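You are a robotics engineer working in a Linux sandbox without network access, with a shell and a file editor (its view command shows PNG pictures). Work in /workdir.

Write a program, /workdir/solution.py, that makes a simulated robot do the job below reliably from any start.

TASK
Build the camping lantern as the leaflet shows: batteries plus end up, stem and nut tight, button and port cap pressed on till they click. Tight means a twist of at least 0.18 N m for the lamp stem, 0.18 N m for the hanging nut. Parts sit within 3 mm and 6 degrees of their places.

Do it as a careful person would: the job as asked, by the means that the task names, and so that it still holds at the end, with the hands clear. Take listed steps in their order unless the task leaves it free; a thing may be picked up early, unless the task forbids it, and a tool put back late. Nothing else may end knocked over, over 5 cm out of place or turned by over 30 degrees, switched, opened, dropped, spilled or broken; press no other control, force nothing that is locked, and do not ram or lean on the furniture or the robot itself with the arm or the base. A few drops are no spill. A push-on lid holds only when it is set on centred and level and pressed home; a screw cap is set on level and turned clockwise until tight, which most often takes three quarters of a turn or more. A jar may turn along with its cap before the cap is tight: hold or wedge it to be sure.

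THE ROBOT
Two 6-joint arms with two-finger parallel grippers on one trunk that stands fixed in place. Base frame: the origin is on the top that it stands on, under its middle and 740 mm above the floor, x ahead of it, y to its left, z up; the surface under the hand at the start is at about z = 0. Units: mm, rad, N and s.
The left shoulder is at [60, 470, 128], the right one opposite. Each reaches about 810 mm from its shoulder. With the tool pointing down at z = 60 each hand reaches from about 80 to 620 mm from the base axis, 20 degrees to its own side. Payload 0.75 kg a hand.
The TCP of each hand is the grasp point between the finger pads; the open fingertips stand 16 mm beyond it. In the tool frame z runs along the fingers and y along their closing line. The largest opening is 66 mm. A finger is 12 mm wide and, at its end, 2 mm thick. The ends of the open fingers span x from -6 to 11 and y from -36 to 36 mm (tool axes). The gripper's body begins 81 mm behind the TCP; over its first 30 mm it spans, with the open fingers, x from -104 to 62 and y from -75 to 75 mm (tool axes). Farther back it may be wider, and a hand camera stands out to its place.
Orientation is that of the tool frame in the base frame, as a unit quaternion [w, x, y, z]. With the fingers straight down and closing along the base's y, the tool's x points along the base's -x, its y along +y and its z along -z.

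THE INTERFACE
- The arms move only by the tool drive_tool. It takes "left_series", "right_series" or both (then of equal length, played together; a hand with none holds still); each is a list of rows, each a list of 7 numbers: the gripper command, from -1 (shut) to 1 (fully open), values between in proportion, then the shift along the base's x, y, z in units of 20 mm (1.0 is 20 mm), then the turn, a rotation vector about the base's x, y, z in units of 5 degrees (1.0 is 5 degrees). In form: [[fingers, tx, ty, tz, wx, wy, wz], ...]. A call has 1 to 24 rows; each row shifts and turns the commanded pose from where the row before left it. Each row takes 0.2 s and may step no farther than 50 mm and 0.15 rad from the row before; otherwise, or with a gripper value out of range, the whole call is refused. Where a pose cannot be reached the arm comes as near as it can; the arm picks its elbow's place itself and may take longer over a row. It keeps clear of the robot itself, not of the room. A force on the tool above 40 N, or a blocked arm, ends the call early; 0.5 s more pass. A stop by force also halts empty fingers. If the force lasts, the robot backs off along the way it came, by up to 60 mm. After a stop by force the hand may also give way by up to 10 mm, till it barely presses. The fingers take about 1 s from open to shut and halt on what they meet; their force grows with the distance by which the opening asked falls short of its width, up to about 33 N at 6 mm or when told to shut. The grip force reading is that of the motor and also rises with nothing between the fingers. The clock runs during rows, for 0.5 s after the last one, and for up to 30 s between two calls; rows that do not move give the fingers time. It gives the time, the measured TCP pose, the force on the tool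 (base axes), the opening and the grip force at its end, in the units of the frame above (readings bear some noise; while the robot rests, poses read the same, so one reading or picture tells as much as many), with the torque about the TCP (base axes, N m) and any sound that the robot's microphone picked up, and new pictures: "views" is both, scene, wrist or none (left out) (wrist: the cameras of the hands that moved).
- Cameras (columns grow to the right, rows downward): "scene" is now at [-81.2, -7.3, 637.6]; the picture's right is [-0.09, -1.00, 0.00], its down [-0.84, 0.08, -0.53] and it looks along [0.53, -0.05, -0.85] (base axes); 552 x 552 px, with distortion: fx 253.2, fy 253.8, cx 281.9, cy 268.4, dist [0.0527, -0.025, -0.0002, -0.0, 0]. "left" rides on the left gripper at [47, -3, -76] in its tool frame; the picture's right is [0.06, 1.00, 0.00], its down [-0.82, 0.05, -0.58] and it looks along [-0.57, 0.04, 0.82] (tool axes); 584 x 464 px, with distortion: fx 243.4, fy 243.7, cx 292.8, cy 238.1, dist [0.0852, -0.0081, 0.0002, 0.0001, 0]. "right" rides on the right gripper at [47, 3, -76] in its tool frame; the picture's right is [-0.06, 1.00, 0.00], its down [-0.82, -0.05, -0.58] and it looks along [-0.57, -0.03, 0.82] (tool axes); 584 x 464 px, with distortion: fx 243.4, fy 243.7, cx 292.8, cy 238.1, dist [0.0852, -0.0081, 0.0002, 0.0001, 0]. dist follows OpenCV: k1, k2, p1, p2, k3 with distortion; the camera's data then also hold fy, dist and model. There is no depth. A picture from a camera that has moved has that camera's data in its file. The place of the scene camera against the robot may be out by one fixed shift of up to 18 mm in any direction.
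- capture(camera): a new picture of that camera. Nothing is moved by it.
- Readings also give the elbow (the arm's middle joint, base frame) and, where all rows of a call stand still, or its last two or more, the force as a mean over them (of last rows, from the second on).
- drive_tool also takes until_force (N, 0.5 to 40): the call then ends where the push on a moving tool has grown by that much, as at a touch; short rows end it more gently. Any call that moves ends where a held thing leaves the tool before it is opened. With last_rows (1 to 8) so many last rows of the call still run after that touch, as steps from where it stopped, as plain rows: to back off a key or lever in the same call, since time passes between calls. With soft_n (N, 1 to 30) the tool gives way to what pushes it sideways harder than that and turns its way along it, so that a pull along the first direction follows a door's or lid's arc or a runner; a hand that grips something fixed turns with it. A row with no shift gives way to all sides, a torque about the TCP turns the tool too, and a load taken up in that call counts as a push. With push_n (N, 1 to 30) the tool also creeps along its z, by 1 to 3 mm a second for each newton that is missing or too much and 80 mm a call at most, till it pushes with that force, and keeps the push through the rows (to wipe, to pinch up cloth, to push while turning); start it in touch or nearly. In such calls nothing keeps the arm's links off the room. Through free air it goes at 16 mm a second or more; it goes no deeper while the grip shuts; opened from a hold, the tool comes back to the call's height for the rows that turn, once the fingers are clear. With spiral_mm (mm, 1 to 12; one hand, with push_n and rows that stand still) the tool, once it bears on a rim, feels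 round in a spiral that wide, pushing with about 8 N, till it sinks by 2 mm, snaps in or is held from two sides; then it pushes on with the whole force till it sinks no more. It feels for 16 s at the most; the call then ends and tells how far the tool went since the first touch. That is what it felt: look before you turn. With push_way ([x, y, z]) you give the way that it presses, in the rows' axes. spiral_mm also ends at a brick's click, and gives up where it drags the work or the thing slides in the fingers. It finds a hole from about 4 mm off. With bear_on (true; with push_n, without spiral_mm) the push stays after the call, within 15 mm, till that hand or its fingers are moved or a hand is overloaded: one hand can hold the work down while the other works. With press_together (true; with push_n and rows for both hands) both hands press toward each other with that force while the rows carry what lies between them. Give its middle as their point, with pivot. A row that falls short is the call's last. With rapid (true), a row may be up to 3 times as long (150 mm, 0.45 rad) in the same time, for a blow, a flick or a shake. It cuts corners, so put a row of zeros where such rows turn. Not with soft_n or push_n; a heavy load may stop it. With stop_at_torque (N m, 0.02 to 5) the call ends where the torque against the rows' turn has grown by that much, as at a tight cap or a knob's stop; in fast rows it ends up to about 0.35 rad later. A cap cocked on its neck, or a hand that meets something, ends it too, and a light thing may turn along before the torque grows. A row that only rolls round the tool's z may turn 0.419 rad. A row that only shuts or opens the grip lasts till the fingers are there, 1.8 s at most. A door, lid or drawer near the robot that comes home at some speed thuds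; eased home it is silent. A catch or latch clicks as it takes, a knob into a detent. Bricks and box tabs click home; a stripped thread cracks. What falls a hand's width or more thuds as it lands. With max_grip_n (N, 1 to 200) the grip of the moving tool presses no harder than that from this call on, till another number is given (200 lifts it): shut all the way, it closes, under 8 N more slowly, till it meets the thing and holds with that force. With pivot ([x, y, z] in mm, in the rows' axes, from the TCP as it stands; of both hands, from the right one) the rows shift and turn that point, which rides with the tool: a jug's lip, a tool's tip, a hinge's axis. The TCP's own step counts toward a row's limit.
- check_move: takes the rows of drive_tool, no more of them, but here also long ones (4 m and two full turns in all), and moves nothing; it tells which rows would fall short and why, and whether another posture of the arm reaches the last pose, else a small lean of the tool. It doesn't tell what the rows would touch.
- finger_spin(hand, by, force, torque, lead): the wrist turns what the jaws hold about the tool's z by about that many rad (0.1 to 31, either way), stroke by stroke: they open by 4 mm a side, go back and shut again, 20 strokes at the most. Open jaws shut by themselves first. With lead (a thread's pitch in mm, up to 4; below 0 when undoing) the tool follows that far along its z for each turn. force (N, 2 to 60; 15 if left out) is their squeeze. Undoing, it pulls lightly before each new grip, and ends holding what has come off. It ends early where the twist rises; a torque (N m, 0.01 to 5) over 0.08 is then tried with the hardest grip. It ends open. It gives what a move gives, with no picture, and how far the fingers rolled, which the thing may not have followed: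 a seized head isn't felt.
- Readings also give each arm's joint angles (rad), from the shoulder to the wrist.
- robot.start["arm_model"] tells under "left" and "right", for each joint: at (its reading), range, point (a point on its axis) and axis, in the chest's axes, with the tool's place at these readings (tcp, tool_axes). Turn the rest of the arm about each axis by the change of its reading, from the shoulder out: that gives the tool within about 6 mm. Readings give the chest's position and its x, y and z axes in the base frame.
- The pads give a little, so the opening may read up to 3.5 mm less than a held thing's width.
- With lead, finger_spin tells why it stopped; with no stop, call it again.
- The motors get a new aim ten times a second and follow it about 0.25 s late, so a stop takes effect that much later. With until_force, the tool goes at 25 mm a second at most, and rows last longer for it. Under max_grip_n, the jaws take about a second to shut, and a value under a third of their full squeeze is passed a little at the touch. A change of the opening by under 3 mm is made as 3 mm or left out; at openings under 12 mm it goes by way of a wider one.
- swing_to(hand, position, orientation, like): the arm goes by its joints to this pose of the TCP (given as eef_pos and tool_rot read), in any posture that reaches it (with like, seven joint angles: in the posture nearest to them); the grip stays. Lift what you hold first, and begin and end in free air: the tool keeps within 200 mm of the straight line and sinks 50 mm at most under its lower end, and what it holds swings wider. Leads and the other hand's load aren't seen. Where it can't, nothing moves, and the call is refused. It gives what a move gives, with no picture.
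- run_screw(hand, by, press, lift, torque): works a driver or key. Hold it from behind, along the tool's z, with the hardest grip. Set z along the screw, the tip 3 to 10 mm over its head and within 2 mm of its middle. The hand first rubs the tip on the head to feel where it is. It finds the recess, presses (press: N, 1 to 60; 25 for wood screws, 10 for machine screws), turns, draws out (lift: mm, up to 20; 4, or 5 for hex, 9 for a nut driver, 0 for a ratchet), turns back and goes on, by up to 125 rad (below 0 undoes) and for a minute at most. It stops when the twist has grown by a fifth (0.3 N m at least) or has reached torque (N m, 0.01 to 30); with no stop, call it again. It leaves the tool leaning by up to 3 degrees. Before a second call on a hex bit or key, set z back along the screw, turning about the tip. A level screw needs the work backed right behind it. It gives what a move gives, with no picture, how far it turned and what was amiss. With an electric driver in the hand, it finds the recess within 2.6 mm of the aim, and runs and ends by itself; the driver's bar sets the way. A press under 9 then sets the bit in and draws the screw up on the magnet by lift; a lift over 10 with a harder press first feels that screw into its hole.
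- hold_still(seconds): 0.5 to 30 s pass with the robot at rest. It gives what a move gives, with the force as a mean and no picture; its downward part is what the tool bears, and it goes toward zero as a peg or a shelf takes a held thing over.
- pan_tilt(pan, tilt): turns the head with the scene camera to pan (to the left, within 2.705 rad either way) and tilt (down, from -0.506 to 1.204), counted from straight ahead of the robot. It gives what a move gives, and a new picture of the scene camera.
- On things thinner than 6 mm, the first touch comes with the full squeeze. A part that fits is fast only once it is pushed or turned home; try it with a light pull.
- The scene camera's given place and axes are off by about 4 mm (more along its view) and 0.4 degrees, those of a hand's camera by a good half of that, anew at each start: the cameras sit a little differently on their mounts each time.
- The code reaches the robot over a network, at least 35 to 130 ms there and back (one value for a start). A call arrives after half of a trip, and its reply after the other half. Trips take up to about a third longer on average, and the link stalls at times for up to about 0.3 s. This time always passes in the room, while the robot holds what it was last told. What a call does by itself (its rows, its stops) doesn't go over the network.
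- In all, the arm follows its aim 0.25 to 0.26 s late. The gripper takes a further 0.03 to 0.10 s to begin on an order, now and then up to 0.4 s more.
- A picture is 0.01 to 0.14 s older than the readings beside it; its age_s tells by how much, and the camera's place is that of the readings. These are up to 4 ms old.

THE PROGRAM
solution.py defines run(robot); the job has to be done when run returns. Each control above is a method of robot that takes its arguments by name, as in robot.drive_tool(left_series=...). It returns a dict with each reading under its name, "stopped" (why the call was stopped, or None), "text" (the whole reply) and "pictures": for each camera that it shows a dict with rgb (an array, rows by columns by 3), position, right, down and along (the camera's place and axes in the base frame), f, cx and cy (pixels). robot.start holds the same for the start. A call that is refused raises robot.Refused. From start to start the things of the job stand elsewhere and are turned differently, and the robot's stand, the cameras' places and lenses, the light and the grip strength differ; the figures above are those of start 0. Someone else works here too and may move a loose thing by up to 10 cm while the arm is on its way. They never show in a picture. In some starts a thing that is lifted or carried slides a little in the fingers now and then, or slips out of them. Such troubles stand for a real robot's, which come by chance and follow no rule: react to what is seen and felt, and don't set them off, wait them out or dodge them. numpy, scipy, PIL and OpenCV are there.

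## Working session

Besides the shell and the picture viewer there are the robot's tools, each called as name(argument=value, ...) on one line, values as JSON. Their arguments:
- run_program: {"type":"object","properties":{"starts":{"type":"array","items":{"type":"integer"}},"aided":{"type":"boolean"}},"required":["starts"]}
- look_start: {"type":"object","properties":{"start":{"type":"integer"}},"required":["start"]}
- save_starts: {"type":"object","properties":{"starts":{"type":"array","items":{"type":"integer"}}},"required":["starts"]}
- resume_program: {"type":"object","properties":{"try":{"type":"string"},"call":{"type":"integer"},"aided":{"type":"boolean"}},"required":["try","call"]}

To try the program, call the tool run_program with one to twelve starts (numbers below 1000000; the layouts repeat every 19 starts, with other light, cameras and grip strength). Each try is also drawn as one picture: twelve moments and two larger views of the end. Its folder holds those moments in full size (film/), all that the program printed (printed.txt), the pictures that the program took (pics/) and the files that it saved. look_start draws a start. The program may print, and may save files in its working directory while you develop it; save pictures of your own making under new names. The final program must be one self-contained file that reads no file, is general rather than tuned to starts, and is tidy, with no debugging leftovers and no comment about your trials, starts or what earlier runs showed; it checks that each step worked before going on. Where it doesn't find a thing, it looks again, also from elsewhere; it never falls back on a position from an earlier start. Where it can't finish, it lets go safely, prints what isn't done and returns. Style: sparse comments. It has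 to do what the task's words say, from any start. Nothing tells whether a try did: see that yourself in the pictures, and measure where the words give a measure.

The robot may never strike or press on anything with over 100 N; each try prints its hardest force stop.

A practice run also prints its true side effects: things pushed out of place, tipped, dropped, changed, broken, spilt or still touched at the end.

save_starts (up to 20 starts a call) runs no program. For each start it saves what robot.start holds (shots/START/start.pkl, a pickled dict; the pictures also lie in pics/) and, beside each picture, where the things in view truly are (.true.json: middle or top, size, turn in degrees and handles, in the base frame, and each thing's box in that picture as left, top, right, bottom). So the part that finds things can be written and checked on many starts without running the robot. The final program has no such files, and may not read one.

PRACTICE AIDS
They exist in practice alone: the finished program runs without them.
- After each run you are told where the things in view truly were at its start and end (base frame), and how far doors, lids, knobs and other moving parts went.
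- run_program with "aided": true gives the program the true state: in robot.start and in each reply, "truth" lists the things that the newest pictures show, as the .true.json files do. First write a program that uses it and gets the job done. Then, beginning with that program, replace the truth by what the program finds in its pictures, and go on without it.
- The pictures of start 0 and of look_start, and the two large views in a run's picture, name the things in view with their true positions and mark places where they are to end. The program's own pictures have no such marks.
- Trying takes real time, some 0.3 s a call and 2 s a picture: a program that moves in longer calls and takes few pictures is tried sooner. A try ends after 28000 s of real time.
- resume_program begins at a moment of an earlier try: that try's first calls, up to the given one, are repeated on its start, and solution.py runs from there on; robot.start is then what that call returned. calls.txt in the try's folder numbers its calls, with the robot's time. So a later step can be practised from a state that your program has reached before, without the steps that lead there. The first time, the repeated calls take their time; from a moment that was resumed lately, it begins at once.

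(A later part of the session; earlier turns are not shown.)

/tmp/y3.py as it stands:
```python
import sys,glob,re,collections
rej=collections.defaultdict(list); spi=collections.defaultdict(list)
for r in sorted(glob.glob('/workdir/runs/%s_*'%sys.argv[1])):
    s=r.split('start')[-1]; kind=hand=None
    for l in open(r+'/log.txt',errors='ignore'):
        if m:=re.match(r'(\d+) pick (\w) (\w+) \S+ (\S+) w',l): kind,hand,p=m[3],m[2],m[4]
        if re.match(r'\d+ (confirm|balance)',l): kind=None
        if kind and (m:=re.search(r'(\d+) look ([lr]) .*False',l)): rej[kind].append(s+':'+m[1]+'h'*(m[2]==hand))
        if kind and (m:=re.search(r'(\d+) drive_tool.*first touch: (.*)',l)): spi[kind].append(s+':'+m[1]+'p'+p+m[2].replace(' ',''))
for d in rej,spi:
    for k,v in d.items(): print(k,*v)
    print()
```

run_program(starts=[126,127,128,129,130,131,132,133,134,135,136,137])

```text
start 126: the program ran to its end; ended at 2202 s after 1236 calls; force stops 0; side effects: none; picture: runs/046_start126/film.png
truly, at the start (base frame, mm): lantern base middle [304.0, 72.0, 50.0], turned -94.0 degrees; large battery middle [300.0, 296.0, 25.0], turned 168.0 degrees; guard rod middle [262.0, 421.0, 88.0], turned -94.0 degrees; large battery middle [362.0, 504.0, 25.0], turned 140.0 degrees; guard rod middle [305.0, 418.0, 88.0], turned -94.0 degrees; large battery middle [213.0, 551.0, 25.0], turned 15.0 degrees; guard rod middle [348.0, 415.0, 88.0], turned -94.0 degrees; large battery middle [142.0, 216.0, 25.0], turned -42.0 degrees; guard rod middle [391.0, 412.0, 88.0], turned -94.0 degrees; battery cover middle [417.0, 246.0, 23.0], turned -95.0 degrees; diffuser tube middle [425.0, 339.0, 37.0], turned 37.0 degrees; globe seal middle [104.0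, -50.0, 4.0], turned 115.0 degrees; lantern globe middle [435.0, -148.0, 50.0], turned -84.0 degrees; reflector disc middle [300.0, -85.0, 12.0], turned -177.0 degrees; lantern hood middle [360.0, -291.0, 20.0], turned 105.0 degrees; lamp stem middle [447.0, 409.0, 76.0], turned -94.0 degrees
truly, at the end (base frame, mm): lantern base middle [229.0, 46.0, 50.0], turned -101.0 degrees; guard rod middle [204.0, 12.0, 100.0], turned 140.0 degrees; guard rod middle [218.0, 88.0, 100.0], turned -132.0 degrees; battery cover middle [249.0, 42.0, 65.0], turned -93.0 degrees; globe seal middle [248.0, 42.0, 74.0], turned 83.0 degrees; lantern globe middle [248.0, 43.0, 128.0], turned -26.0 degrees; lantern hood middle [249.0, 43.0, 192.0], turned 98.0 degrees; hanging nut middle [249.0, 43.0, 234.0], turned -131.0 degrees; dimmer button middle [169.0, 76.0, 51.0], turned 81.0 degrees; port cap middle [162.0, 39.0, 50.0], turned 137.0 degrees; rod holder middle [355.0, 415.0, 18.0], turned -94.0 degrees
48 move base [245.  39.  -0.]
END 1236
MARK 1236

start 127: the program ran to its end; ended at 2451 s after 1415 calls; force stops 0; side effects: none; picture: runs/046_start127/film.png
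truly, at the start (base frame, mm): lantern base middle [411.0, 9.0, 50.0], turned -175.0 degrees; large battery middle [199.0, 99.0, 25.0], turned 117.0 degrees; guard rod middle [275.0, 296.0, 88.0], turned -86.0 degrees; large battery middle [291.0, 440.0, 25.0], turned 150.0 degrees; guard rod middle [318.0, 299.0, 88.0], turned -86.0 degrees; large battery middle [240.0, 230.0, 25.0], turned 170.0 degrees; guard rod middle [361.0, 302.0, 88.0], turned -86.0 degrees; large battery middle [294.0, 205.0, 25.0], turned -165.0 degrees; guard rod middle [404.0, 305.0, 88.0], turned -86.0 degrees; battery cover middle [432.0, 189.0, 23.0], turned 150.0 degrees; diffuser tube middle [121.0, 299.0, 37.0], turned -3.0 degrees; globe seal middle [288.0, -82.0, 4.0], turned -26.0 degrees; lantern globe middle [496.0, -427.0, 50.0], turned 178.0 degrees; reflector disc middle [400.0, -212.0, 12.0], turned -97.0 degrees; lantern hood middle [277.0, -385.0, 20.0], turned 100.0 degrees; lamp stem middle [460.0, 309.0, 76.0], turned -86.0 degrees
truly, at the end (base frame, mm): lantern base middle [207.0, 70.0, 50.0], turned 109.0 degrees; guard rod middle [164.0, 15.0, 100.0], turned 139.0 degrees; guard rod middle [139.0, 88.0, 100.0], turned -116.0 degrees; battery cover middle [189.0, 64.0, 65.0], turned 122.0 degrees; globe seal middle [189.0, 64.0, 74.0], turned 31.0 degrees; lantern hood middle [188.0, 65.0, 192.0], turned 83.0 degrees; hanging nut middle [188.0, 64.0, 234.0], turned 136.0 degrees; rod holder middle [368.0, 303.0, 18.0], turned -86.0 degrees
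58 move battery [169. 203.   0.]
84 move base [188.  61.  -0.]
1256 install nut TROUBLE the nut does not go on
END 1415
MARK 1415

start 128: the program ran to its end; ended at 2374 s after 1335 calls; force stops 0; side effects: none; picture: runs/046_start128/film.png
truly, at the start (base frame, mm): lantern base middle [286.0, 9.0, 50.0], turned -83.0 degrees; large battery middle [401.0, -91.0, 25.0], turned 145.0 degrees; guard rod middle [317.0, 355.0, 88.0], turned -82.0 degrees; large battery middle [336.0, -116.0, 25.0], turned -136.0 degrees; guard rod middle [359.0, 361.0, 88.0], turned -82.0 degrees; large battery middle [355.0, 266.0, 25.0], turned 78.0 degrees; guard rod middle [402.0, 368.0, 88.0], turned -82.0 degrees; large battery middle [154.0, 85.0, 25.0], turned 110.0 degrees; guard rod middle [444.0, 374.0, 88.0], turned -82.0 degrees; battery cover middle [376.0, 165.0, 23.0], turned -75.0 degrees; diffuser tube middle [137.0, 241.0, 37.0], turned -7.0 degrees; globe seal middle [237.0, 133.0, 4.0], turned -146.0 degrees; lantern globe middle [473.0, -180.0, 50.0], turned -93.0 degrees; reflector disc middle [346.0, -219.0, 12.0], turned 75.0 degrees; lantern hood middle [581.0, -324.0, 20.0], turned -80.0 degrees; lamp stem middle [500.0, 382.0, 76.0], turned -82.0 degrees
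truly, at the end (base frame, mm): lantern base middle [193.0, 14.0, 50.0], turned -70.0 degrees; guard rod middle [189.0, -29.0, 100.0], turned -146.0 degrees; guard rod middle [163.0, 44.0, 100.0], turned -104.0 degrees; battery cover middle [212.0, 21.0, 65.0], turned -111.0 degrees; globe seal middle [212.0, 21.0, 74.0], turned -60.0 degrees; lantern globe middle [213.0, 20.0, 128.0], turned -47.0 degrees; lantern hood middle [211.0, 21.0, 192.0], turned -14.0 degrees; hanging nut middle [212.0, 21.0, 234.0], turned 164.0 degrees; dimmer button middle [126.0, 9.0, 51.0], turned 155.0 degrees; port cap middle [138.0, -27.0, 50.0], turned 45.0 degrees; rod holder middle [410.0, 369.0, 18.0], turned -82.0 degrees
62 move battery [189. 202.   0.]
85 move base [210.  21.  -0.]
END 1335
MARK 1335

start 129: the program ran to its end; ended at 2597 s after 1433 calls; force stops 0; side effects: none; picture: runs/046_start129/film.png
truly, at the start (base frame, mm): lantern base middle [304.0, 111.0, 50.0], turned -177.0 degrees; large battery middle [101.0, 65.0, 25.0], turned 30.0 degrees; guard rod middle [189.0, 404.0, 88.0], turned -84.0 degrees; large battery middle [444.0, 117.0, 25.0], turned -18.0 degrees; guard rod middle [234.0, 406.0, 88.0], turned -84.0 degrees; large battery middle [166.0, 70.0, 25.0], turned 81.0 degrees; guard rod middle [275.0, 413.0, 88.0], turned -84.0 degrees; large battery middle [490.0, 435.0, 25.0], turned -151.0 degrees; guard rod middle [317.0, 417.0, 88.0], turned -84.0 degrees; battery cover middle [299.0, 285.0, 23.0], turned -44.0 degrees; diffuser tube middle [187.0, 147.0, 37.0], turned 115.0 degrees; globe seal middle [309.0, -125.0, 4.0], turned 66.0 degrees; lantern globe middle [444.0, -77.0, 50.0], turned 11.0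 degrees; reflector disc middle [158.0, -221.0, 12.0], turned 62.0 degrees; lantern hood middle [540.0, -244.0, 20.0], turned -161.0 degrees; lamp stem middle [373.0, 423.0, 76.0], turned -84.0 degrees
truly, at the end (base frame, mm): lantern base middle [259.0, 59.0, 50.0], turned 138.0 degrees; guard rod middle [244.0, 99.0, 100.0], turned 19.0 degrees; guard rod middle [250.0, -10.0, 100.0], turned -162.0 degrees; guard rod middle [192.0, 41.0, 100.0], turned -72.0 degrees; battery cover middle [246.0, 44.0, 65.0], turned -74.0 degrees; globe seal middle [246.0, 44.0, 74.0], turned -177.0 degrees; lantern globe middle [246.0, 44.0, 128.0], turned 25.0 degrees; lantern hood middle [246.0, 44.0, 192.0], turned -117.0 degrees; hanging nut middle [246.0, 44.0, 234.0], turned -145.0 degrees; rod holder middle [281.0, 413.0, 18.0], turned -84.0 degrees
58 move diffuser [150. 202.   0.]
91 move battery [ 130. -101.    0.]
114 move base [241.  37.  -0.]
END 1433
MARK 1433

start 130: the program ran to its end; ended at 2672 s after 1534 calls; force stops 0; side effects: none; picture: runs/046_start130/film.png
truly, at the start (base frame, mm): lantern base middle [283.0, 62.0, 50.0], turned -82.0 degrees; large battery middle [400.0, 188.0, 25.0], turned -29.0 degrees; guard rod middle [308.0, 424.0, 88.0], turned -83.0 degrees; large battery middle [226.0, 422.0, 25.0], turned 129.0 degrees; guard rod middle [351.0, 429.0, 88.0], turned -83.0 degrees; large battery middle [113.0, 200.0, 25.0], turned -153.0 degrees; guard rod middle [393.0, 434.0, 88.0], turned -83.0 degrees; large battery middle [344.0, 364.0, 25.0], turned -151.0 degrees; guard rod middle [436.0, 439.0, 88.0], turned -83.0 degrees; battery cover middle [291.0, 224.0, 23.0], turned -95.0 degrees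; diffuser tube middle [201.0, 515.0, 37.0], turned -176.0 degrees; globe seal middle [123.0, -78.0, 4.0], turned 39.0 degrees; lantern globe middle [262.0, -334.0, 50.0], turned 175.0 degrees; reflector disc middle [362.0, -116.0, 12.0], turned -180.0 degrees; lantern hood middle [447.0, -277.0, 20.0], turned -179.0 degrees; lamp stem middle [492.0, 445.0, 76.0], turned -83.0 degrees
truly, at the end (base frame, mm): lantern base middle [226.0, 34.0, 50.0], turned -85.0 degrees; guard rod middle [211.0, -5.0, 100.0], turned 157.0 degrees; guard rod middle [204.0, 72.0, 100.0], turned -123.0 degrees; battery cover middle [245.0, 37.0, 65.0], turned -123.0 degrees; globe seal middle [245.0, 37.0, 74.0], turned -65.0 degrees; lantern globe middle [246.0, 38.0, 128.0], turned -155.0 degrees; lantern hood middle [245.0, 37.0, 192.0], turned -141.0 degrees; hanging nut middle [246.0, 36.0, 234.0], turned 136.0 degrees; dimmer button middle [159.0, 46.0, 51.0], turned 65.0 degrees; port cap middle [163.0, 9.0, 50.0], turned -176.0 degrees; rod holder middle [401.0, 435.0, 18.0], turned -83.0 degrees
53 move base [242.  35.  -0.]
1281 install hood TROUBLE the base is not where it was
END 1534
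MARK 1534

start 131: the program ran to its end; ended at 2479 s after 1417 calls; force stops 0; side effects: none; picture: runs/046_start131/film.png
truly, at the start (base frame, mm): lantern base middle [336.0, -120.0, 50.0], turned -90.0 degrees; large battery middle [151.0, 327.0, 25.0], turned -13.0 degrees; guard rod middle [263.0, 248.0, 88.0], turned -92.0 degrees; large battery middle [198.0, 193.0, 25.0], turned 158.0 degrees; guard rod middle [306.0, 246.0, 88.0], turned -92.0 degrees; large battery middle [446.0, 154.0, 25.0], turned -144.0 degrees; guard rod middle [349.0, 245.0, 88.0], turned -92.0 degrees; large battery middle [404.0, 13.0, 25.0], turned 141.0 degrees; guard rod middle [392.0, 243.0, 88.0], turned -92.0 degrees; battery cover middle [305.0, 122.0, 23.0], turned -79.0 degrees; diffuser tube middle [157.0, -36.0, 37.0], turned 56.0 degrees; globe seal middle [170.0, -345.0, 4.0], turned 177.0 degrees; lantern globe middle [407.0, -332.0, 50.0], turned -115.0 degrees; reflector disc middle [273.0, -425.0, 12.0], turned -91.0 degrees; lantern hood middle [581.0, -409.0, 20.0], turned 174.0 degrees; lamp stem middle [448.0, 241.0, 76.0], turned -92.0 degrees
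truly, at the end (base frame, mm): lantern base middle [173.0, -33.0, 50.0], turned -73.0 degrees; guard rod middle [167.0, -75.0, 100.0], turned -149.0 degrees; guard rod middle [145.0, -2.0, 100.0], turned -107.0 degrees; guard rod middle [218.0, 20.0, 100.0], turned 168.0 degrees; battery cover middle [193.0, -28.0, 65.0], turned -97.0 degrees; diffuser tube middle [192.0, -29.0, 125.0], turned 71.0 degrees; globe seal middle [193.0, -28.0, 74.0], turned -102.0 degrees; lantern globe middle [193.0, -29.0, 128.0], turned -56.0 degrees; lantern hood middle [192.0, -28.0, 192.0], turned -117.0 degrees; lamp stem middle [192.0, -28.0, 156.0], turned -27.0 degrees; hanging nut middle [192.0, -28.0, 234.0], turned -168.0 degrees; dimmer button middle [106.0, -35.0, 51.0], turned -101.0 degrees; port cap middle [117.0, -72.0, 50.0], turned -19.0 degrees; rod holder middle [355.0, 247.0, 18.0], turned -92.0 degrees
56 move diffuser [ 151. -199.    0.]
89 move nut [ 210. -221.   16.]
111 move base [189. -19.  -0.]
363 pick l battery -41 0 TROUBLE the battery is not where it was
616 move seal [ 308. -240.   -0.]
616 install seal TROUBLE the seal had to be moved
END 1417
MARK 1417

start 132: the program ran to its end; ended at 2724 s after 1485 calls; force stops 0; side effects: none; picture: runs/046_start132/film.png
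truly, at the start (base frame, mm): lantern base middle [327.0, -6.0, 50.0], turned -80.0 degrees; large battery middle [325.0, -144.0, 25.0], turned -106.0 degrees; guard rod middle [281.0, 393.0, 88.0], turned -86.0 degrees; large battery middle [587.0, 415.0, 25.0], turned -174.0 degrees; guard rod middle [324.0, 396.0, 88.0], turned -86.0 degrees; large battery middle [453.0, 304.0, 25.0], turned 148.0 degrees; guard rod middle [367.0, 399.0, 88.0], turned -86.0 degrees; large battery middle [340.0, 272.0, 25.0], turned -71.0 degrees; guard rod middle [410.0, 402.0, 88.0], turned -86.0 degrees; battery cover middle [356.0, 164.0, 23.0], turned -137.0 degrees; diffuser tube middle [152.0, 294.0, 37.0], turned 82.0 degrees; globe seal middle [139.0, -194.0, 4.0], turned 108.0 degrees; lantern globe middle [244.0, -397.0, 50.0], turned -149.0 degrees; reflector disc middle [351.0, -228.0, 12.0], turned -99.0 degrees; lantern hood middle [521.0, -370.0, 20.0], turned -69.0 degrees; lamp stem middle [466.0, 406.0, 76.0], turned -86.0 degrees
truly, at the end (base frame, mm): lantern base middle [233.0, 32.0, 50.0], turned -62.0 degrees; guard rod middle [234.0, -11.0, 100.0], turned -166.0 degrees; guard rod middle [198.0, 57.0, 100.0], turned -95.0 degrees; battery cover middle [251.0, 41.0, 65.0], turned -150.0 degrees; globe seal middle [251.0, 41.0, 74.0], turned 107.0 degrees; lantern globe middle [252.0, 41.0, 128.0], turned 22.0 degrees; lantern hood middle [250.0, 41.0, 192.0], turned -10.0 degrees; hanging nut middle [250.0, 41.0, 234.0], turned 155.0 degrees; dimmer button middle [167.0, 17.0, 51.0], turned -46.0 degrees; port cap middle [185.0, -16.0, 50.0], turned -94.0 degrees; rod holder middle [375.0, 400.0, 18.0], turned -86.0 degrees
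53 move base [245.  41.  -0.]
645 pick r globe 148 40 TROUBLE the globe is not where it was
661 pick r globe -122 40 TROUBLE the globe slipped in the fingers
1316 move nut [ 436. -176.   16.]
1316 install nut TROUBLE the nut had to be moved
END 1485
MARK 1485

start 133: the program ran to its end; ended at 2451 s after 1367 calls; force stops 0; side effects: none; picture: runs/046_start133/film.png
truly, at the start (base frame, mm): lantern base middle [345.0, -82.0, 50.0], turned -79.0 degrees; large battery middle [230.0, 55.0, 25.0], turned -58.0 degrees; guard rod middle [188.0, 276.0, 88.0], turned -85.0 degrees; large battery middle [482.0, -76.0, 25.0], turned 81.0 degrees; guard rod middle [230.0, 280.0, 88.0], turned -85.0 degrees; large battery middle [443.0, 200.0, 25.0], turned 167.0 degrees; guard rod middle [273.0, 283.0, 88.0], turned -85.0 degrees; large battery middle [331.0, 96.0, 25.0], turned -145.0 degrees; guard rod middle [316.0, 287.0, 88.0], turned -85.0 degrees; battery cover middle [446.0, 74.0, 23.0], turned -88.0 degrees; diffuser tube middle [142.0, 130.0, 37.0], turned -80.0 degrees; globe seal middle [344.0, -464.0, 4.0], turned 83.0 degrees; lantern globe middle [455.0, -290.0, 50.0], turned -91.0 degrees; reflector disc middle [309.0, -289.0, 12.0], turned -91.0 degrees; lantern hood middle [574.0, -441.0, 20.0], turned 113.0 degrees; lamp stem middle [372.0, 292.0, 76.0], turned -85.0 degrees
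truly, at the end (base frame, mm): lantern base middle [237.0, 28.0, 50.0], turned -11.0 degrees; guard rod middle [196.0, 17.0, 100.0], turned -69.0 degrees; guard rod middle [210.0, 93.0, 100.0], turned -142.0 degrees; battery cover middle [241.0, 47.0, 65.0], turned -118.0 degrees; globe seal middle [241.0, 47.0, 74.0], turned -130.0 degrees; lantern globe middle [242.0, 47.0, 128.0], turned -76.0 degrees; lantern hood middle [241.0, 48.0, 192.0], turned 172.0 degrees; hanging nut middle [241.0, 47.0, 234.0], turned 149.0 degrees; dimmer button middle [206.0, -32.0, 51.0], turned -76.0 degrees; port cap middle [244.0, -40.0, 50.0], turned -33.0 degrees; rod holder middle [282.0, 285.0, 18.0], turned -85.0 degrees
55 move battery [289. 181.   0.]
76 move base [242.  44.  -0.]
106 move button [ 190. -361.    0.]
106 install button TROUBLE the button had to be moved
378 pick r battery 49 30 TROUBLE the battery slipped in the fingers
END 1367
MARK 1367

start 134: the program ran to its end; ended at 2458 s after 1376 calls; force stops 0; side effects: none; picture: runs/046_start134/film.png
truly, at the start (base frame, mm): lantern base middle [188.0, -11.0, 50.0], turned -43.0 degrees; large battery middle [328.0, -215.0, 25.0], turned -156.0 degrees; guard rod middle [320.0, 348.0, 88.0], turned -80.0 degrees; large battery middle [122.0, 197.0, 25.0], turned 13.0 degrees; guard rod middle [362.0, 356.0, 88.0], turned -80.0 degrees; large battery middle [290.0, 272.0, 25.0], turned -177.0 degrees; guard rod middle [405.0, 364.0, 88.0], turned -80.0 degrees; large battery middle [348.0, 287.0, 25.0], turned -30.0 degrees; guard rod middle [447.0, 372.0, 88.0], turned -80.0 degrees; battery cover middle [393.0, 185.0, 23.0], turned -19.0 degrees; diffuser tube middle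 [106.0, 257.0, 37.0], turned 58.0 degrees; globe seal middle [443.0, -160.0, 4.0], turned 2.0 degrees; lantern globe middle [572.0, -185.0, 50.0], turned -9.0 degrees; reflector disc middle [372.0, -8.0, 12.0], turned -151.0 degrees; lantern hood middle [597.0, -352.0, 20.0], turned 158.0 degrees; lamp stem middle [502.0, 382.0, 76.0], turned -80.0 degrees
truly, at the end (base frame, mm): lantern base middle [188.0, -10.0, 50.0], turned -42.0 degrees; guard rod middle [147.0, 1.0, 100.0], turned -76.0 degrees; battery cover middle [201.0, 5.0, 65.0], turned -50.0 degrees; globe seal middle [201.0, 5.0, 74.0], turned -61.0 degrees; lantern hood middle [201.0, 4.0, 192.0], turned -145.0 degrees; hanging nut middle [201.0, 4.0, 234.0], turned -148.0 degrees; dimmer button middle [131.0, -47.0, 51.0], turned -178.0 degrees; port cap middle [159.0, -72.0, 50.0], turned -141.0 degrees; rod holder middle [413.0, 366.0, 18.0], turned -80.0 degrees
1045 pick l reflector -57 10 TROUBLE the reflector is not where it was
END 1376
MARK 1376

start 135: the program ran to its end; ended at 2557 s after 1457 calls; force stops 0; side effects: none; picture: runs/046_start135/film.png
truly, at the start (base frame, mm): lantern base middle [276.0, -69.0, 50.0], turned -94.0 degrees; large battery middle [162.0, 103.0, 25.0], turned 166.0 degrees; guard rod middle [298.0, 291.0, 88.0], turned -94.0 degrees; large battery middle [349.0, 379.0, 25.0], turned -118.0 degrees; guard rod middle [340.0, 288.0, 88.0], turned -94.0 degrees; large battery middle [58.0, 258.0, 25.0], turned 100.0 degrees; guard rod middle [383.0, 285.0, 88.0], turned -94.0 degrees; large battery middle [160.0, 36.0, 25.0], turned -27.0 degrees; guard rod middle [426.0, 283.0, 88.0], turned -94.0 degrees; battery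 cover middle [360.0, 136.0, 23.0], turned -94.0 degrees; diffuser tube middle [181.0, 322.0, 37.0], turned -18.0 degrees; globe seal middle [109.0, -204.0, 4.0], turned 130.0 degrees; lantern globe middle [380.0, -292.0, 50.0], turned -81.0 degrees; reflector disc middle [223.0, -376.0, 12.0], turned -85.0 degrees; lantern hood middle [379.0, -485.0, 20.0], turned 121.0 degrees; lamp stem middle [482.0, 279.0, 76.0], turned -94.0 degrees
truly, at the end (base frame, mm): lantern base middle [175.0, -37.0, 50.0], turned -33.0 degrees; guard rod middle [198.0, -74.0, 100.0], turned -137.0 degrees; guard rod middle [133.0, -31.0, 100.0], turned -103.0 degrees; guard rod middle [175.0, 33.0, 100.0], turned -153.0 degrees; guard rod middle [240.0, -9.0, 100.0], turned 120.0 degrees; battery cover middle [186.0, -19.0, 65.0], turned -118.0 degrees; diffuser tube middle [187.0, -19.0, 125.0], turned -169.0 degrees; globe seal middle [186.0, -19.0, 74.0], turned -128.0 degrees; lantern globe middle [186.0, -20.0, 128.0], turned -41.0 degrees; lantern hood middle [185.0, -20.0, 192.0], turned -169.0 degrees; lamp stem middle [186.0, -20.0, 156.0], turned 139.0 degrees; hanging nut middle [186.0, -20.0, 234.0], turned 156.0 degrees; dimmer button middle [125.0, -82.0, 51.0], turned 70.0 degrees; port cap middle [157.0, -102.0, 50.0], turned -174.0 degrees; rod holder middle [391.0, 286.0, 18.0], turned -93.0 degrees
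61 move battery [131. 164.   0.]
83 move base [185. -15.  -0.]
104 install button TROUBLE the base is not where it was
170 move base [185. -19.  -0.]
END 1457
MARK 1457

start 136: the program ran to its end; ended at 2415 s after 1364 calls; force stops 0; side effects: none; picture: runs/046_start136/film.png
truly, at the start (base frame, mm): lantern base middle [371.0, -70.0, 50.0], turned -94.0 degrees; large battery middle [205.0, -56.0, 25.0], turned -61.0 degrees; guard rod middle [250.0, 272.0, 88.0], turned -93.0 degrees; large battery middle [197.0, 127.0, 25.0], turned -175.0 degrees; guard rod middle [293.0, 270.0, 88.0], turned -93.0 degrees; large battery middle [261.0, 25.0, 25.0], turned -173.0 degrees; guard rod middle [335.0, 268.0, 88.0], turned -93.0 degrees; large battery middle [505.0, -87.0, 25.0], turned 36.0 degrees; guard rod middle [378.0, 266.0, 88.0], turned -93.0 degrees; battery cover middle [387.0, 123.0, 23.0], turned -80.0 degrees; diffuser tube middle [486.0, 77.0, 37.0], turned -136.0 degrees; globe seal middle [222.0, -167.0, 4.0], turned -97.0 degrees; lantern globe middle [403.0, -266.0, 50.0], turned 154.0 degrees; reflector disc middle [192.0, -359.0, 12.0], turned 95.0 degrees; lantern hood middle [492.0, -513.0, 20.0], turned 85.0 degrees; lamp stem middle [434.0, 263.0, 76.0], turned -93.0 degrees
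truly, at the end (base frame, mm): lantern base middle [193.0, 18.0, 50.0], turned -79.0 degrees; guard rod middle [182.0, -24.0, 100.0], turned -168.0 degrees; guard rod middle [167.0, 52.0, 100.0], turned -115.0 degrees; battery cover middle [212.0, 23.0, 65.0], turned -110.0 degrees; globe seal middle [212.0, 23.0, 74.0], turned -179.0 degrees; lantern globe middle [213.0, 23.0, 128.0], turned -166.0 degrees; lantern hood middle [213.0, 23.0, 192.0], turned 163.0 degrees; hanging nut middle [212.0, 22.0, 234.0], turned 128.0 degrees; dimmer button middle [125.0, 23.0, 51.0], turned 9.0 degrees; port cap middle [133.0, -14.0, 50.0], turned 179.0 degrees; rod holder middle [343.0, 269.0, 18.0], turned -93.0 degrees
54 move battery [ 130. -180.    0.]
86 move battery [291. 180.   0.]
109 move base [212.  25.  -0.]
END 1364
MARK 1364

start 137: the program ran to its end; ended at 2362 s after 1355 calls; force stops 0; side effects: none; picture: runs/046_start137/film.png
truly, at the start (base frame, mm): lantern base middle [232.0, -30.0, 50.0], turned -94.0 degrees; large battery middle [345.0, -108.0, 25.0], turned 90.0 degrees; guard rod middle [228.0, 303.0, 88.0], turned -92.0 degrees; large battery middle [366.0, 413.0, 25.0], turned -43.0 degrees; guard rod middle [271.0, 301.0, 88.0], turned -92.0 degrees; large battery middle [417.0, 225.0, 25.0], turned -116.0 degrees; guard rod middle [314.0, 300.0, 88.0], turned -92.0 degrees; large battery middle [185.0, 169.0, 25.0], turned -29.0 degrees; guard rod middle [357.0, 298.0, 88.0], turned -92.0 degrees; battery cover middle [286.0, 120.0, 23.0], turned 13.0 degrees; diffuser tube middle [441.0, 410.0, 37.0], turned 179.0 degrees; globe seal middle [-25.0, -219.0, 4.0], turned -15.0 degrees; lantern globe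 middle [461.0, -298.0, 50.0], turned -24.0 degrees; reflector disc middle [227.0, -300.0, 12.0], turned -115.0 degrees; lantern hood middle [429.0, -449.0, 20.0], turned -83.0 degrees; lamp stem middle [413.0, 296.0, 76.0], turned -92.0 degrees
truly, at the end (base frame, mm): lantern base middle [171.0, -20.0, 50.0], turned -96.0 degrees; guard rod middle [149.0, -56.0, 100.0], turned -66.0 degrees; guard rod middle [156.0, 20.0, 100.0], turned -128.0 degrees; guard rod middle [233.0, 12.0, 100.0], turned 146.0 degrees; battery cover middle [190.0, -23.0, 65.0], turned -6.0 degrees; diffuser tube middle [190.0, -23.0, 125.0], turned 103.0 degrees; globe seal middle [190.0, -23.0, 74.0], turned -37.0 degrees; lantern globe middle [190.0, -23.0, 128.0], turned 13.0 degrees; lantern hood middle [190.0, -23.0, 192.0], turned -27.0 degrees; lamp stem middle [191.0, -22.0, 156.0], turned -131.0 degrees; hanging nut middle [191.0, -22.0, 234.0], turned -166.0 degrees; dimmer button middle [108.0, 4.0, 51.0], turned -54.0 degrees; port cap middle [104.0, -34.0, 50.0], turned -34.0 degrees; rod holder middle [322.0, 300.0, 18.0], turned -92.0 degrees
50 move base [186. -17.  -0.]
1098 post l    TROUBLE the left arm finds no free way
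END 1355
MARK 1355
```

```bash
cd /workdir && ls runs/046_start126 && python - <<'E'
import numpy as np
D={126:(-101,(248.6,42.5),[(204,12),(218,88)]),127:(109,(188.5,64.2),[(164,15),(139,88)]),128:(-70,(212,21),[(189,-29),(163,44)]),
129:(138,(246,44),[(244,99),(250,-10),(192,41)]),130:(-85,(245.2,36.8),[(211,-5),(204,72)]),131:(-73,(192.4,-28),[(167,-75),(145,-2),(218,20)]),
132:(-62,(250.5,41),[(234,-11),(198,57)]),133:(-11,(241,47.2),[(196,17),(210,93)]),134:(-42,(201,4.5),[(147,1)]),135:(-33,(186,-19.5),[(198,-74),(133,-31),(175,33),(240,-9)]),
136:(-79,(212.2,22.8),[(182,-24),(167,52)]),137:(-96,(190.4,-22.6),[(149,-56),(156,20),(233,12)])}
for s,(a,c,R) in D.items():
    a=np.radians(a); H=[np.array(c)+54.2*np.array([np.cos(a+np.pi/4+k*np.pi/2),np.sin(a+np.pi/4+k*np.pi/2)]) for k in range(4)]
    print(s,[float(round(min(np.linalg.norm(np.array(r)-h) for h in H),1)) for r in R])
E
python /tmp/y3.py 046
```

```text
calls.txt
film
film.png
log.txt
mark1236.pkl
moves.pkl
pics
printed.txt
solution.py
st
126 [0.4, 0.6]
127 [0.9, 0.8]
128 [0.9, 0.2]
129 [1.2, 1.2, 0.2]
130 [0.7, 0.5]
131 [0.9, 0.7, 0.2]
132 [0.7, 0.7]
133 [0.1, 1.1]
134 [0.7]
135 [1.7, 0.2, 0.6, 1.2]
136 [1.9, 1.1]
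137 [1.0, 0.6, 0.7]
globe 126:647 126:663 127:667 127:683 128:678 128:693 129:733 129:748 130:641 130:648 131:754 131:770 132:690 132:706 133:754 133:769 134:637 134:653 135:715 135:730 136:724 136:740 137:642 137:658
hood 126:1034 127:1110 130:1279 131:1217 132:1236 133:1163 136:1163
reflector 130:1203 131:1156 134:1065 134:1068 134:1073 135:1189
stem 133:512 133:516
cap 134:101
rod 135:874
nut 136:1221 136:1225

globe 128:712p30[-0.5,-0.3,-7.9] 132:723p40[0.3,-1.5,-8.7] 133:788p40[-0.4,0.2,-8.5]
cap 129:186p20[-0.5,2.3,-5.4]
battery 132:344p-20[-0.3,-0.3,-1.3]
```

View /workdir/runs/046_start130/film.png

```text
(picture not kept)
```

```bash
cd /workdir/dev && cat rods.py && cat ../src/b_shapes.py | sed -n 1,188p
```

```text
"""rods.py RUN n n .. : nominal rod axes over the pictures"""
from devjob import *
def pic(run,n,size=380):
    j,arm=moment(run,int(n)); v,seen=j.look(arm); list(j.steps())
    c=v.project(j.base.at[None]+110*Z)[0]; r=95*v.f[0]/norm(j.base.at+110*Z-v.camera.at); s=size/2/r
    sg=-1 if arm else 1
    M=np.array([[s*sg,0,size/2-s*sg*c[0]],[0,s*sg,size/2-s*sg*c[1]]]); im=cv2.warpAffine(np.ascontiguousarray(v.rgb[...,::-1]).astype(np.uint8),M,(size,size),flags=cv2.INTER_CUBIC)
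    for k,rod in enumerate(j.every('rod')):
        for p in v.project(np.array([j.spot(rod,z) for z in range(40,181,14)])): cv2.circle(im,tuple(np.int32(M@[*p,1])),1,[(255,0,255),(0,0,255),(255,0,0),(0,255,255)][k],-1)
    cv2.putText(im,str(n),(4,16),0,.55,(0,255,255),2); return im
if __name__=='__main__':
    tile([pic(sys.argv[1],n) for n in sys.argv[2:]],4)
# ---------------------------------------------------------------- shapes

def circle(r, z, x=0, y=0, n=None):
    """Points and tangents of a level circle; with a negative radius it runs clockwise."""
    n = n or max(48, int(2 * PI * abs(r)))
    a = np.arange(n) * 2 * PI / n
    return level(a) * r + (x, y, z), level(a + PI / 2)


def segment(a, b):
    a, b = np.array(a, float), np.array(b, float)
    f = np.arange(1.5, norm(b - a) - 1)[:, None]
    return a + f * unit(b - a), unit(b - a) + 0 * f


def corners(box):
    return np.array(list(itertools.product(*np.reshape(box, (3, 2)))), float)


def box_edges(box):
    return [segment(a, b) for a, b in itertools.combinations(corners(box), 2) if (a != b).sum() == 1]


def turned(*profile, x=0, y=0):
    """The cones (x, y, r0, z0, r1, z1) of a solid of revolution given by points (r, z)."""
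    return [(x, y, *a, *b) for a, b in zip(profile, profile[1:]) if b[1] > a[1]]


def grid(xs, ys, zs):
    return np.stack(np.meshgrid(xs, ys, zs, indexing='ij'), -1).reshape(-1, 3).astype(float)


def box_gap(points, boxes):
    points = points[:, None]
    return norm(np.maximum(boxes[..., 0] - points, points - boxes[..., 1]).clip(0), axis=2).min(initial=60)


def box_cloud(boxes):
    return np.vstack([grid(*[np.linspace(a, b, int(2 + (b - a) / 15)) for a, b in box]) for box in boxes])


class Shape:
    """Solids, the sharp edges that a camera sees on them, and points of known colour."""

    def __init__(self, cones=(), boxes=(), edges=(), skin=(), belly=(), plain=False):
        self.cones = np.array(cones, float).reshape(-1, 6)
        self.boxes = np.array(boxes, float).reshape(-1, 3, 2)
        self.edge, self.tangent = map(np.vstack, zip(*edges))
        self.skin = dict(skin)
        self.belly = belly  # radius, height and half-axis of the outer and inner bulge of a glass
        self.plain = plain  # nothing shows within the silhouette
        cloud = [circle(np.interp(z, (z0, z1), (r0, r1)), z, x, y, int(4 + max(r0, r1) / 2))[0]
                 for x, y, r0, z0, r1, z1 in self.cones for z in np.linspace(z0, z1, int(2 + (z1 - z0) / 15))]
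        self.cloud = np.vstack(cloud + [box_cloud([box]) for box in self.boxes])
        self.middle = (self.cloud.min(0) + self.cloud.max(0)) / 2
        self.span = norm(self.cloud - self.middle, axis=1).max()
        self.radius, self.height = self.cones[:, [2, 4]].max(initial=0), self.cloud[:, 2].max()

    def outline(self, eye, step):
        """Points and tangents of the edges and of the silhouette, about step apart."""
        keep = np.diff(np.arange(len(self.edge) + 1) // max(step, 1)) > 0
        points, tangents = [self.edge[keep]], [self.tangent[keep]]
        for x, y, r0, z0, r1, z1 in self.cones:
            slope, d = (r1 - r0) / (z1 - z0), eye - (x, y, z0)
            c = (r0 + slope * d[2]) / (norm(d[:2]) + 1e-6)
            n = int((z1 - z0) * norm(d[:2]) / norm(d) / step + 0.5)
            if abs(c) < 0.95 and n and not (self.belly and slope):
                for side in (1, -1):
                    out, h = level(bearing(d) + side * np.arccos(c)), (np.arange(n)[:, None] + 0.5) / n * (z1 - z0)
                    points.append((x, y, z0) + out * (r0 + slope * h) + Z * h)
                    tangents.append(side * unit(out * slope + Z) + 0 * h)
        for r, z, half in self.belly[int(norm(eye) > 400):]:
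            d = (eye - Z * z) / (r, r, half)
            across = unit(np.cross(d, Z + 1e-3 * X))
            axes = np.array([across, np.cross(unit(d), across), unit(d)]) * (r, r, half)
            p, t = circle(np.sqrt(max(1 - 1 / (d @ d), 0)), 1 / norm(d), n=int(2 * PI * r / step))
            keep = abs(p @ axes[:, 2]) < 0.6 * half
            points.append(p[keep] @ axes + Z * z)
            tangents.append(unit(t[keep] @ axes))
        points, tangents = np.vstack(points), np.vstack(tangents)
        keep = ~self.hides(points + 40 * unit(points - eye), eye, -0.15) if self.plain else slice(None)
        return points[keep], tangents[keep]

    def hides(self, points, eye, margin):
        """Which points the solids, grown by margin, hide from the eye."""
        hidden = np.zeros(len(points), bool)
        p, d = points[:, None], (eye - points)[:, None] + 1e-6
        if len(self.boxes):
            a, b = (self.boxes[..., 0] - margin - p) / d, (self.boxes[..., 1] + margin - p) / d
            hidden |= (np.minimum(a, b).max(2).clip(0) < np.maximum(a, b).min(2).clip(max=1)).any(1)
        if len(self.cones):
            x, y, r0, z0, r1, z1 = self.cones.T
            a, b = (z0 - margin - p[..., 2]) / d[..., 2], (z1 + margin - p[..., 2]) / d[..., 2]
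            first, last = np.minimum(a, b).clip(0), np.maximum(a, b).clip(max=1)
            slope = (r1 - r0) / (z1 - z0)
            u, v, r, dr = p[..., 0] - x, p[..., 1] - y, r0 + margin + slope * (p[..., 2] - z0), slope * d[..., 2]
            A = d[..., 0] ** 2 + d[..., 1] ** 2 - dr ** 2
            B = u * d[..., 0] + v * d[..., 1] - r * dr
            s = np.array([first, last, np.clip(-B / A, first, last)])
            hidden |= ((first < last) & ((A * s * s + 2 * B * s + u * u + v * v - r * r).min(0) < 0)).any(1)
        return hidden


def hoops(*circles):
    return np.vstack([circle(r, z, n=16)[0] for r, z in circles])


def knob(r, h, colour):
    return Shape(turned((r, 0), (r, h - 1.8), (r - 1.8, h)), edges=[circle(r, 0), circle(r, h - 1.8), circle(r - 1.8, h)],
                 skin={colour: hoops((r, 0.3 * h), (r, 0.6 * h), (0.5 * r, h), (0.7 * r, 0))}, plain=True)


DECK = 40
WELLS = 29 * level(np.arange(4) * PI / 2)[:, :2]
ROD_HOLES = 54.2 * level(np.arange(4) * PI / 2 + PI / 4)[:, :2]
PINS = {'button': (-17.9, -84.85), 'cap': (19.65, -84.8)}
SOCKETS = [(-56 - 42.7 * i, 0) for i in range(4)]
RACK_BOARD = (-204.5, 25, -25, 25, 0, 8)
LEAFLET = (0, 2, -211, 211, 0, 300)


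def base_shape():
    rim, tangent = circle(63.8, DECK)
    free = (abs(rim[:, 0]) > 38) | (rim[:, 1] > 0)
    console = [(-37, -53), (-37, -103), (37, -103), (37, -53)]
    edges = [(rim[free], tangent[free]), (rim[free] - Z * (DECK - 0.5), tangent[free])]
    edges += [segment((*a, z), (*b, z)) for a, b in zip(console, console[1:]) for z in (0.5, DECK)]
    edges += [segment((*a, 0.5), (*a, DECK)) for a in console[1:3]]
    edges += [circle(13.4, DECK, *w) for w in WELLS] + [circle(3.3, DECK, *h) for h in ROD_HOLES]
    top = np.vstack([hoops((46, DECK), (60, DECK), (63.8, 20)), grid((-30, -8, 8, 30), (-66, -76, -97), [DECK])])
    return Shape(turned((63.8, 0.5), (63.8, DECK)) + turned((4, DECK), (4, 100)), [(-37, 37, -103, -50, 0.5, DECK)],
                 edges, {'green': top})


def rack_shape(filled=()):
    """The rack, with the stem and rods that stand at the filled places."""
    cones = [(x, y, 10, 8, 10, 35) for x, y in SOCKETS] + [(x, y, 3, 35, 3, 168) for x, y in filled if x]
    skin = {'brown': grid(np.linspace(-198, 18, 12), (-17, 17), [8]), 'wood': grid((-228, -216, 40), (-15, 0, 15), [0])}
    if (0, 0) in filled:
        cones += turned((12.5, 8), (12.5, 88), (3, 88), (3, 144))
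        skin['white'] = hoops((12.5, 20), (12.5, 45), (12.5, 70))
    return Shape(cones, [RACK_BOARD], box_edges(RACK_BOARD) + [circle(10, 35, *s) for s in SOCKETS], skin)


def joined(parts):
    """One shape made of these shapes at these places; only the first may have boxes."""
    colours = dict.fromkeys(colour for shape, _ in parts for colour in shape.skin)
    return Shape(np.vstack([shape.cones + (x, y, 0, z, 0, z) for shape, (x, y, z) in parts]), parts[0][0].boxes,
                 [(shape.edge + place, shape.tangent) for shape, place in parts],
                 {c: np.vstack([shape.skin[c] + place for shape, place in parts if c in shape.skin]) for c in colours})


SHAPES = {
    'leaflet': Shape(boxes=[LEAFLET], edges=[segment((0, y, 0), (0, y, 150)) for y in (-211, 211)]
                     + [segment((0, -211, 0), (0, 211, 0))],
                     skin={'grey': grid([0], np.linspace(-200, 200, 20), [10]),
                           'wood': grid([0], (-240, -225, 225, 240), np.linspace(5, 45, 5))}),
    'base': base_shape(),
    'hood': Shape(turned((64, 0), (64, 14), (22, 26), (22, 40)),
                  edges=[circle(64, 0), circle(64, 14), circle(22, 40), circle(4.5, 40)],
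                  skin={'green': hoops((58, 16), (40, 21), (12, 40))}),
    'cover': Shape(turned((47.9, 0), (47.9, 27), (24.8, 27), (24.8, 45)),
                   edges=[circle(47.9, 0), circle(47.9, 27), circle(24.8, 45), circle(4.4, 45)],
                   skin={'green': hoops((48, 12), (40, 27), (15, 45))}),
    'reflector': Shape(turned((24, 0), (24, 6), (44.8, 6), (44.8, 9.2), (14.6, 9.2), (14.6, 23.4)),
                       edges=[circle(24, 0), circle(44.8, 9.2), circle(14.6, 23.4), circle(3.4, 23.4)],
                       skin={'grey': hoops((39, 9.2), (28, 9.2))}),
    'rack': rack_shape(),
    'stem': Shape(turned((12.5, 0), (12.5, 79.6), (2.8, 79.6), (2.8, 136)), edges=[circle(12.5, 79.6), circle(2.8, 136)],
                  skin={'white': hoops((12.5, 30), (12.5, 50), (12.5, 70), (8, 79.6))}),
    'rod': Shape(turned((1.8, 0), (2.9, 1.2), (2.9, 158.8), (1.8, 160)), edges=[circle(2.9, 1.2), circle(2.9, 158.8)]),
    'diffuser': Shape(turned((18, 0), (18, 73.5)), edges=[circle(18, 0), circle(18, 73.5), circle(14, 73.5)],
                      skin={'white': hoops((18, 20), (18, 45), (18, 65), (16, 73.5))}),
    'battery': Shape(turned((13, 0), (13, 48)), edges=[circle(13, 0), circle(13, 48)],
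                     skin={'blue': hoops((13, 16), (13, 28), (13, 38.8)), 'grey': hoops((8, 48), (13, 9.2))}),
    'seal': Shape(turned((30.2, 0), (30.2, 7.6)), edges=[circle(30.2, 0), circle(30.2, 7.6), circle(25.5, 7.6)],
                  skin={'red': hoops((27.8, 7.6), (30.2, 4))}),
    'button': knob(12, 17.6, 'yellow'),
    'nut': Shape(turned((9.2, 0), (9.2, 5.7), (16.4, 5.7), (16.4, 18.4), (12, 18.4), (12, 21.3)),
                 edges=[circle(9.2, 0), circle(16.4, 5.7), circle(16.4, 18.4), circle(12, 21.3)],
                 skin={'black': hoops((16.4, 9), (16.4, 15), (13, 5.7), (14, 18.4)), 'yellow': hoops((9.2, 2), (6.5, 0))}),
    'cap': knob(8.9, 15.4, 'black'),
    'globe': Shape(turned((28, 0), (28, 14), (39, 29), (44.5, 50), (39, 71), (28, 86), (28, 100)),
                   edges=[circle(28.1, 100), circle(-25, 100)], belly=[(43.7, 50, 41), (40.6, 50, 39)],
                   skin={'pale': hoops((36, 50), (30, 40), (30, 60))}),
}
```

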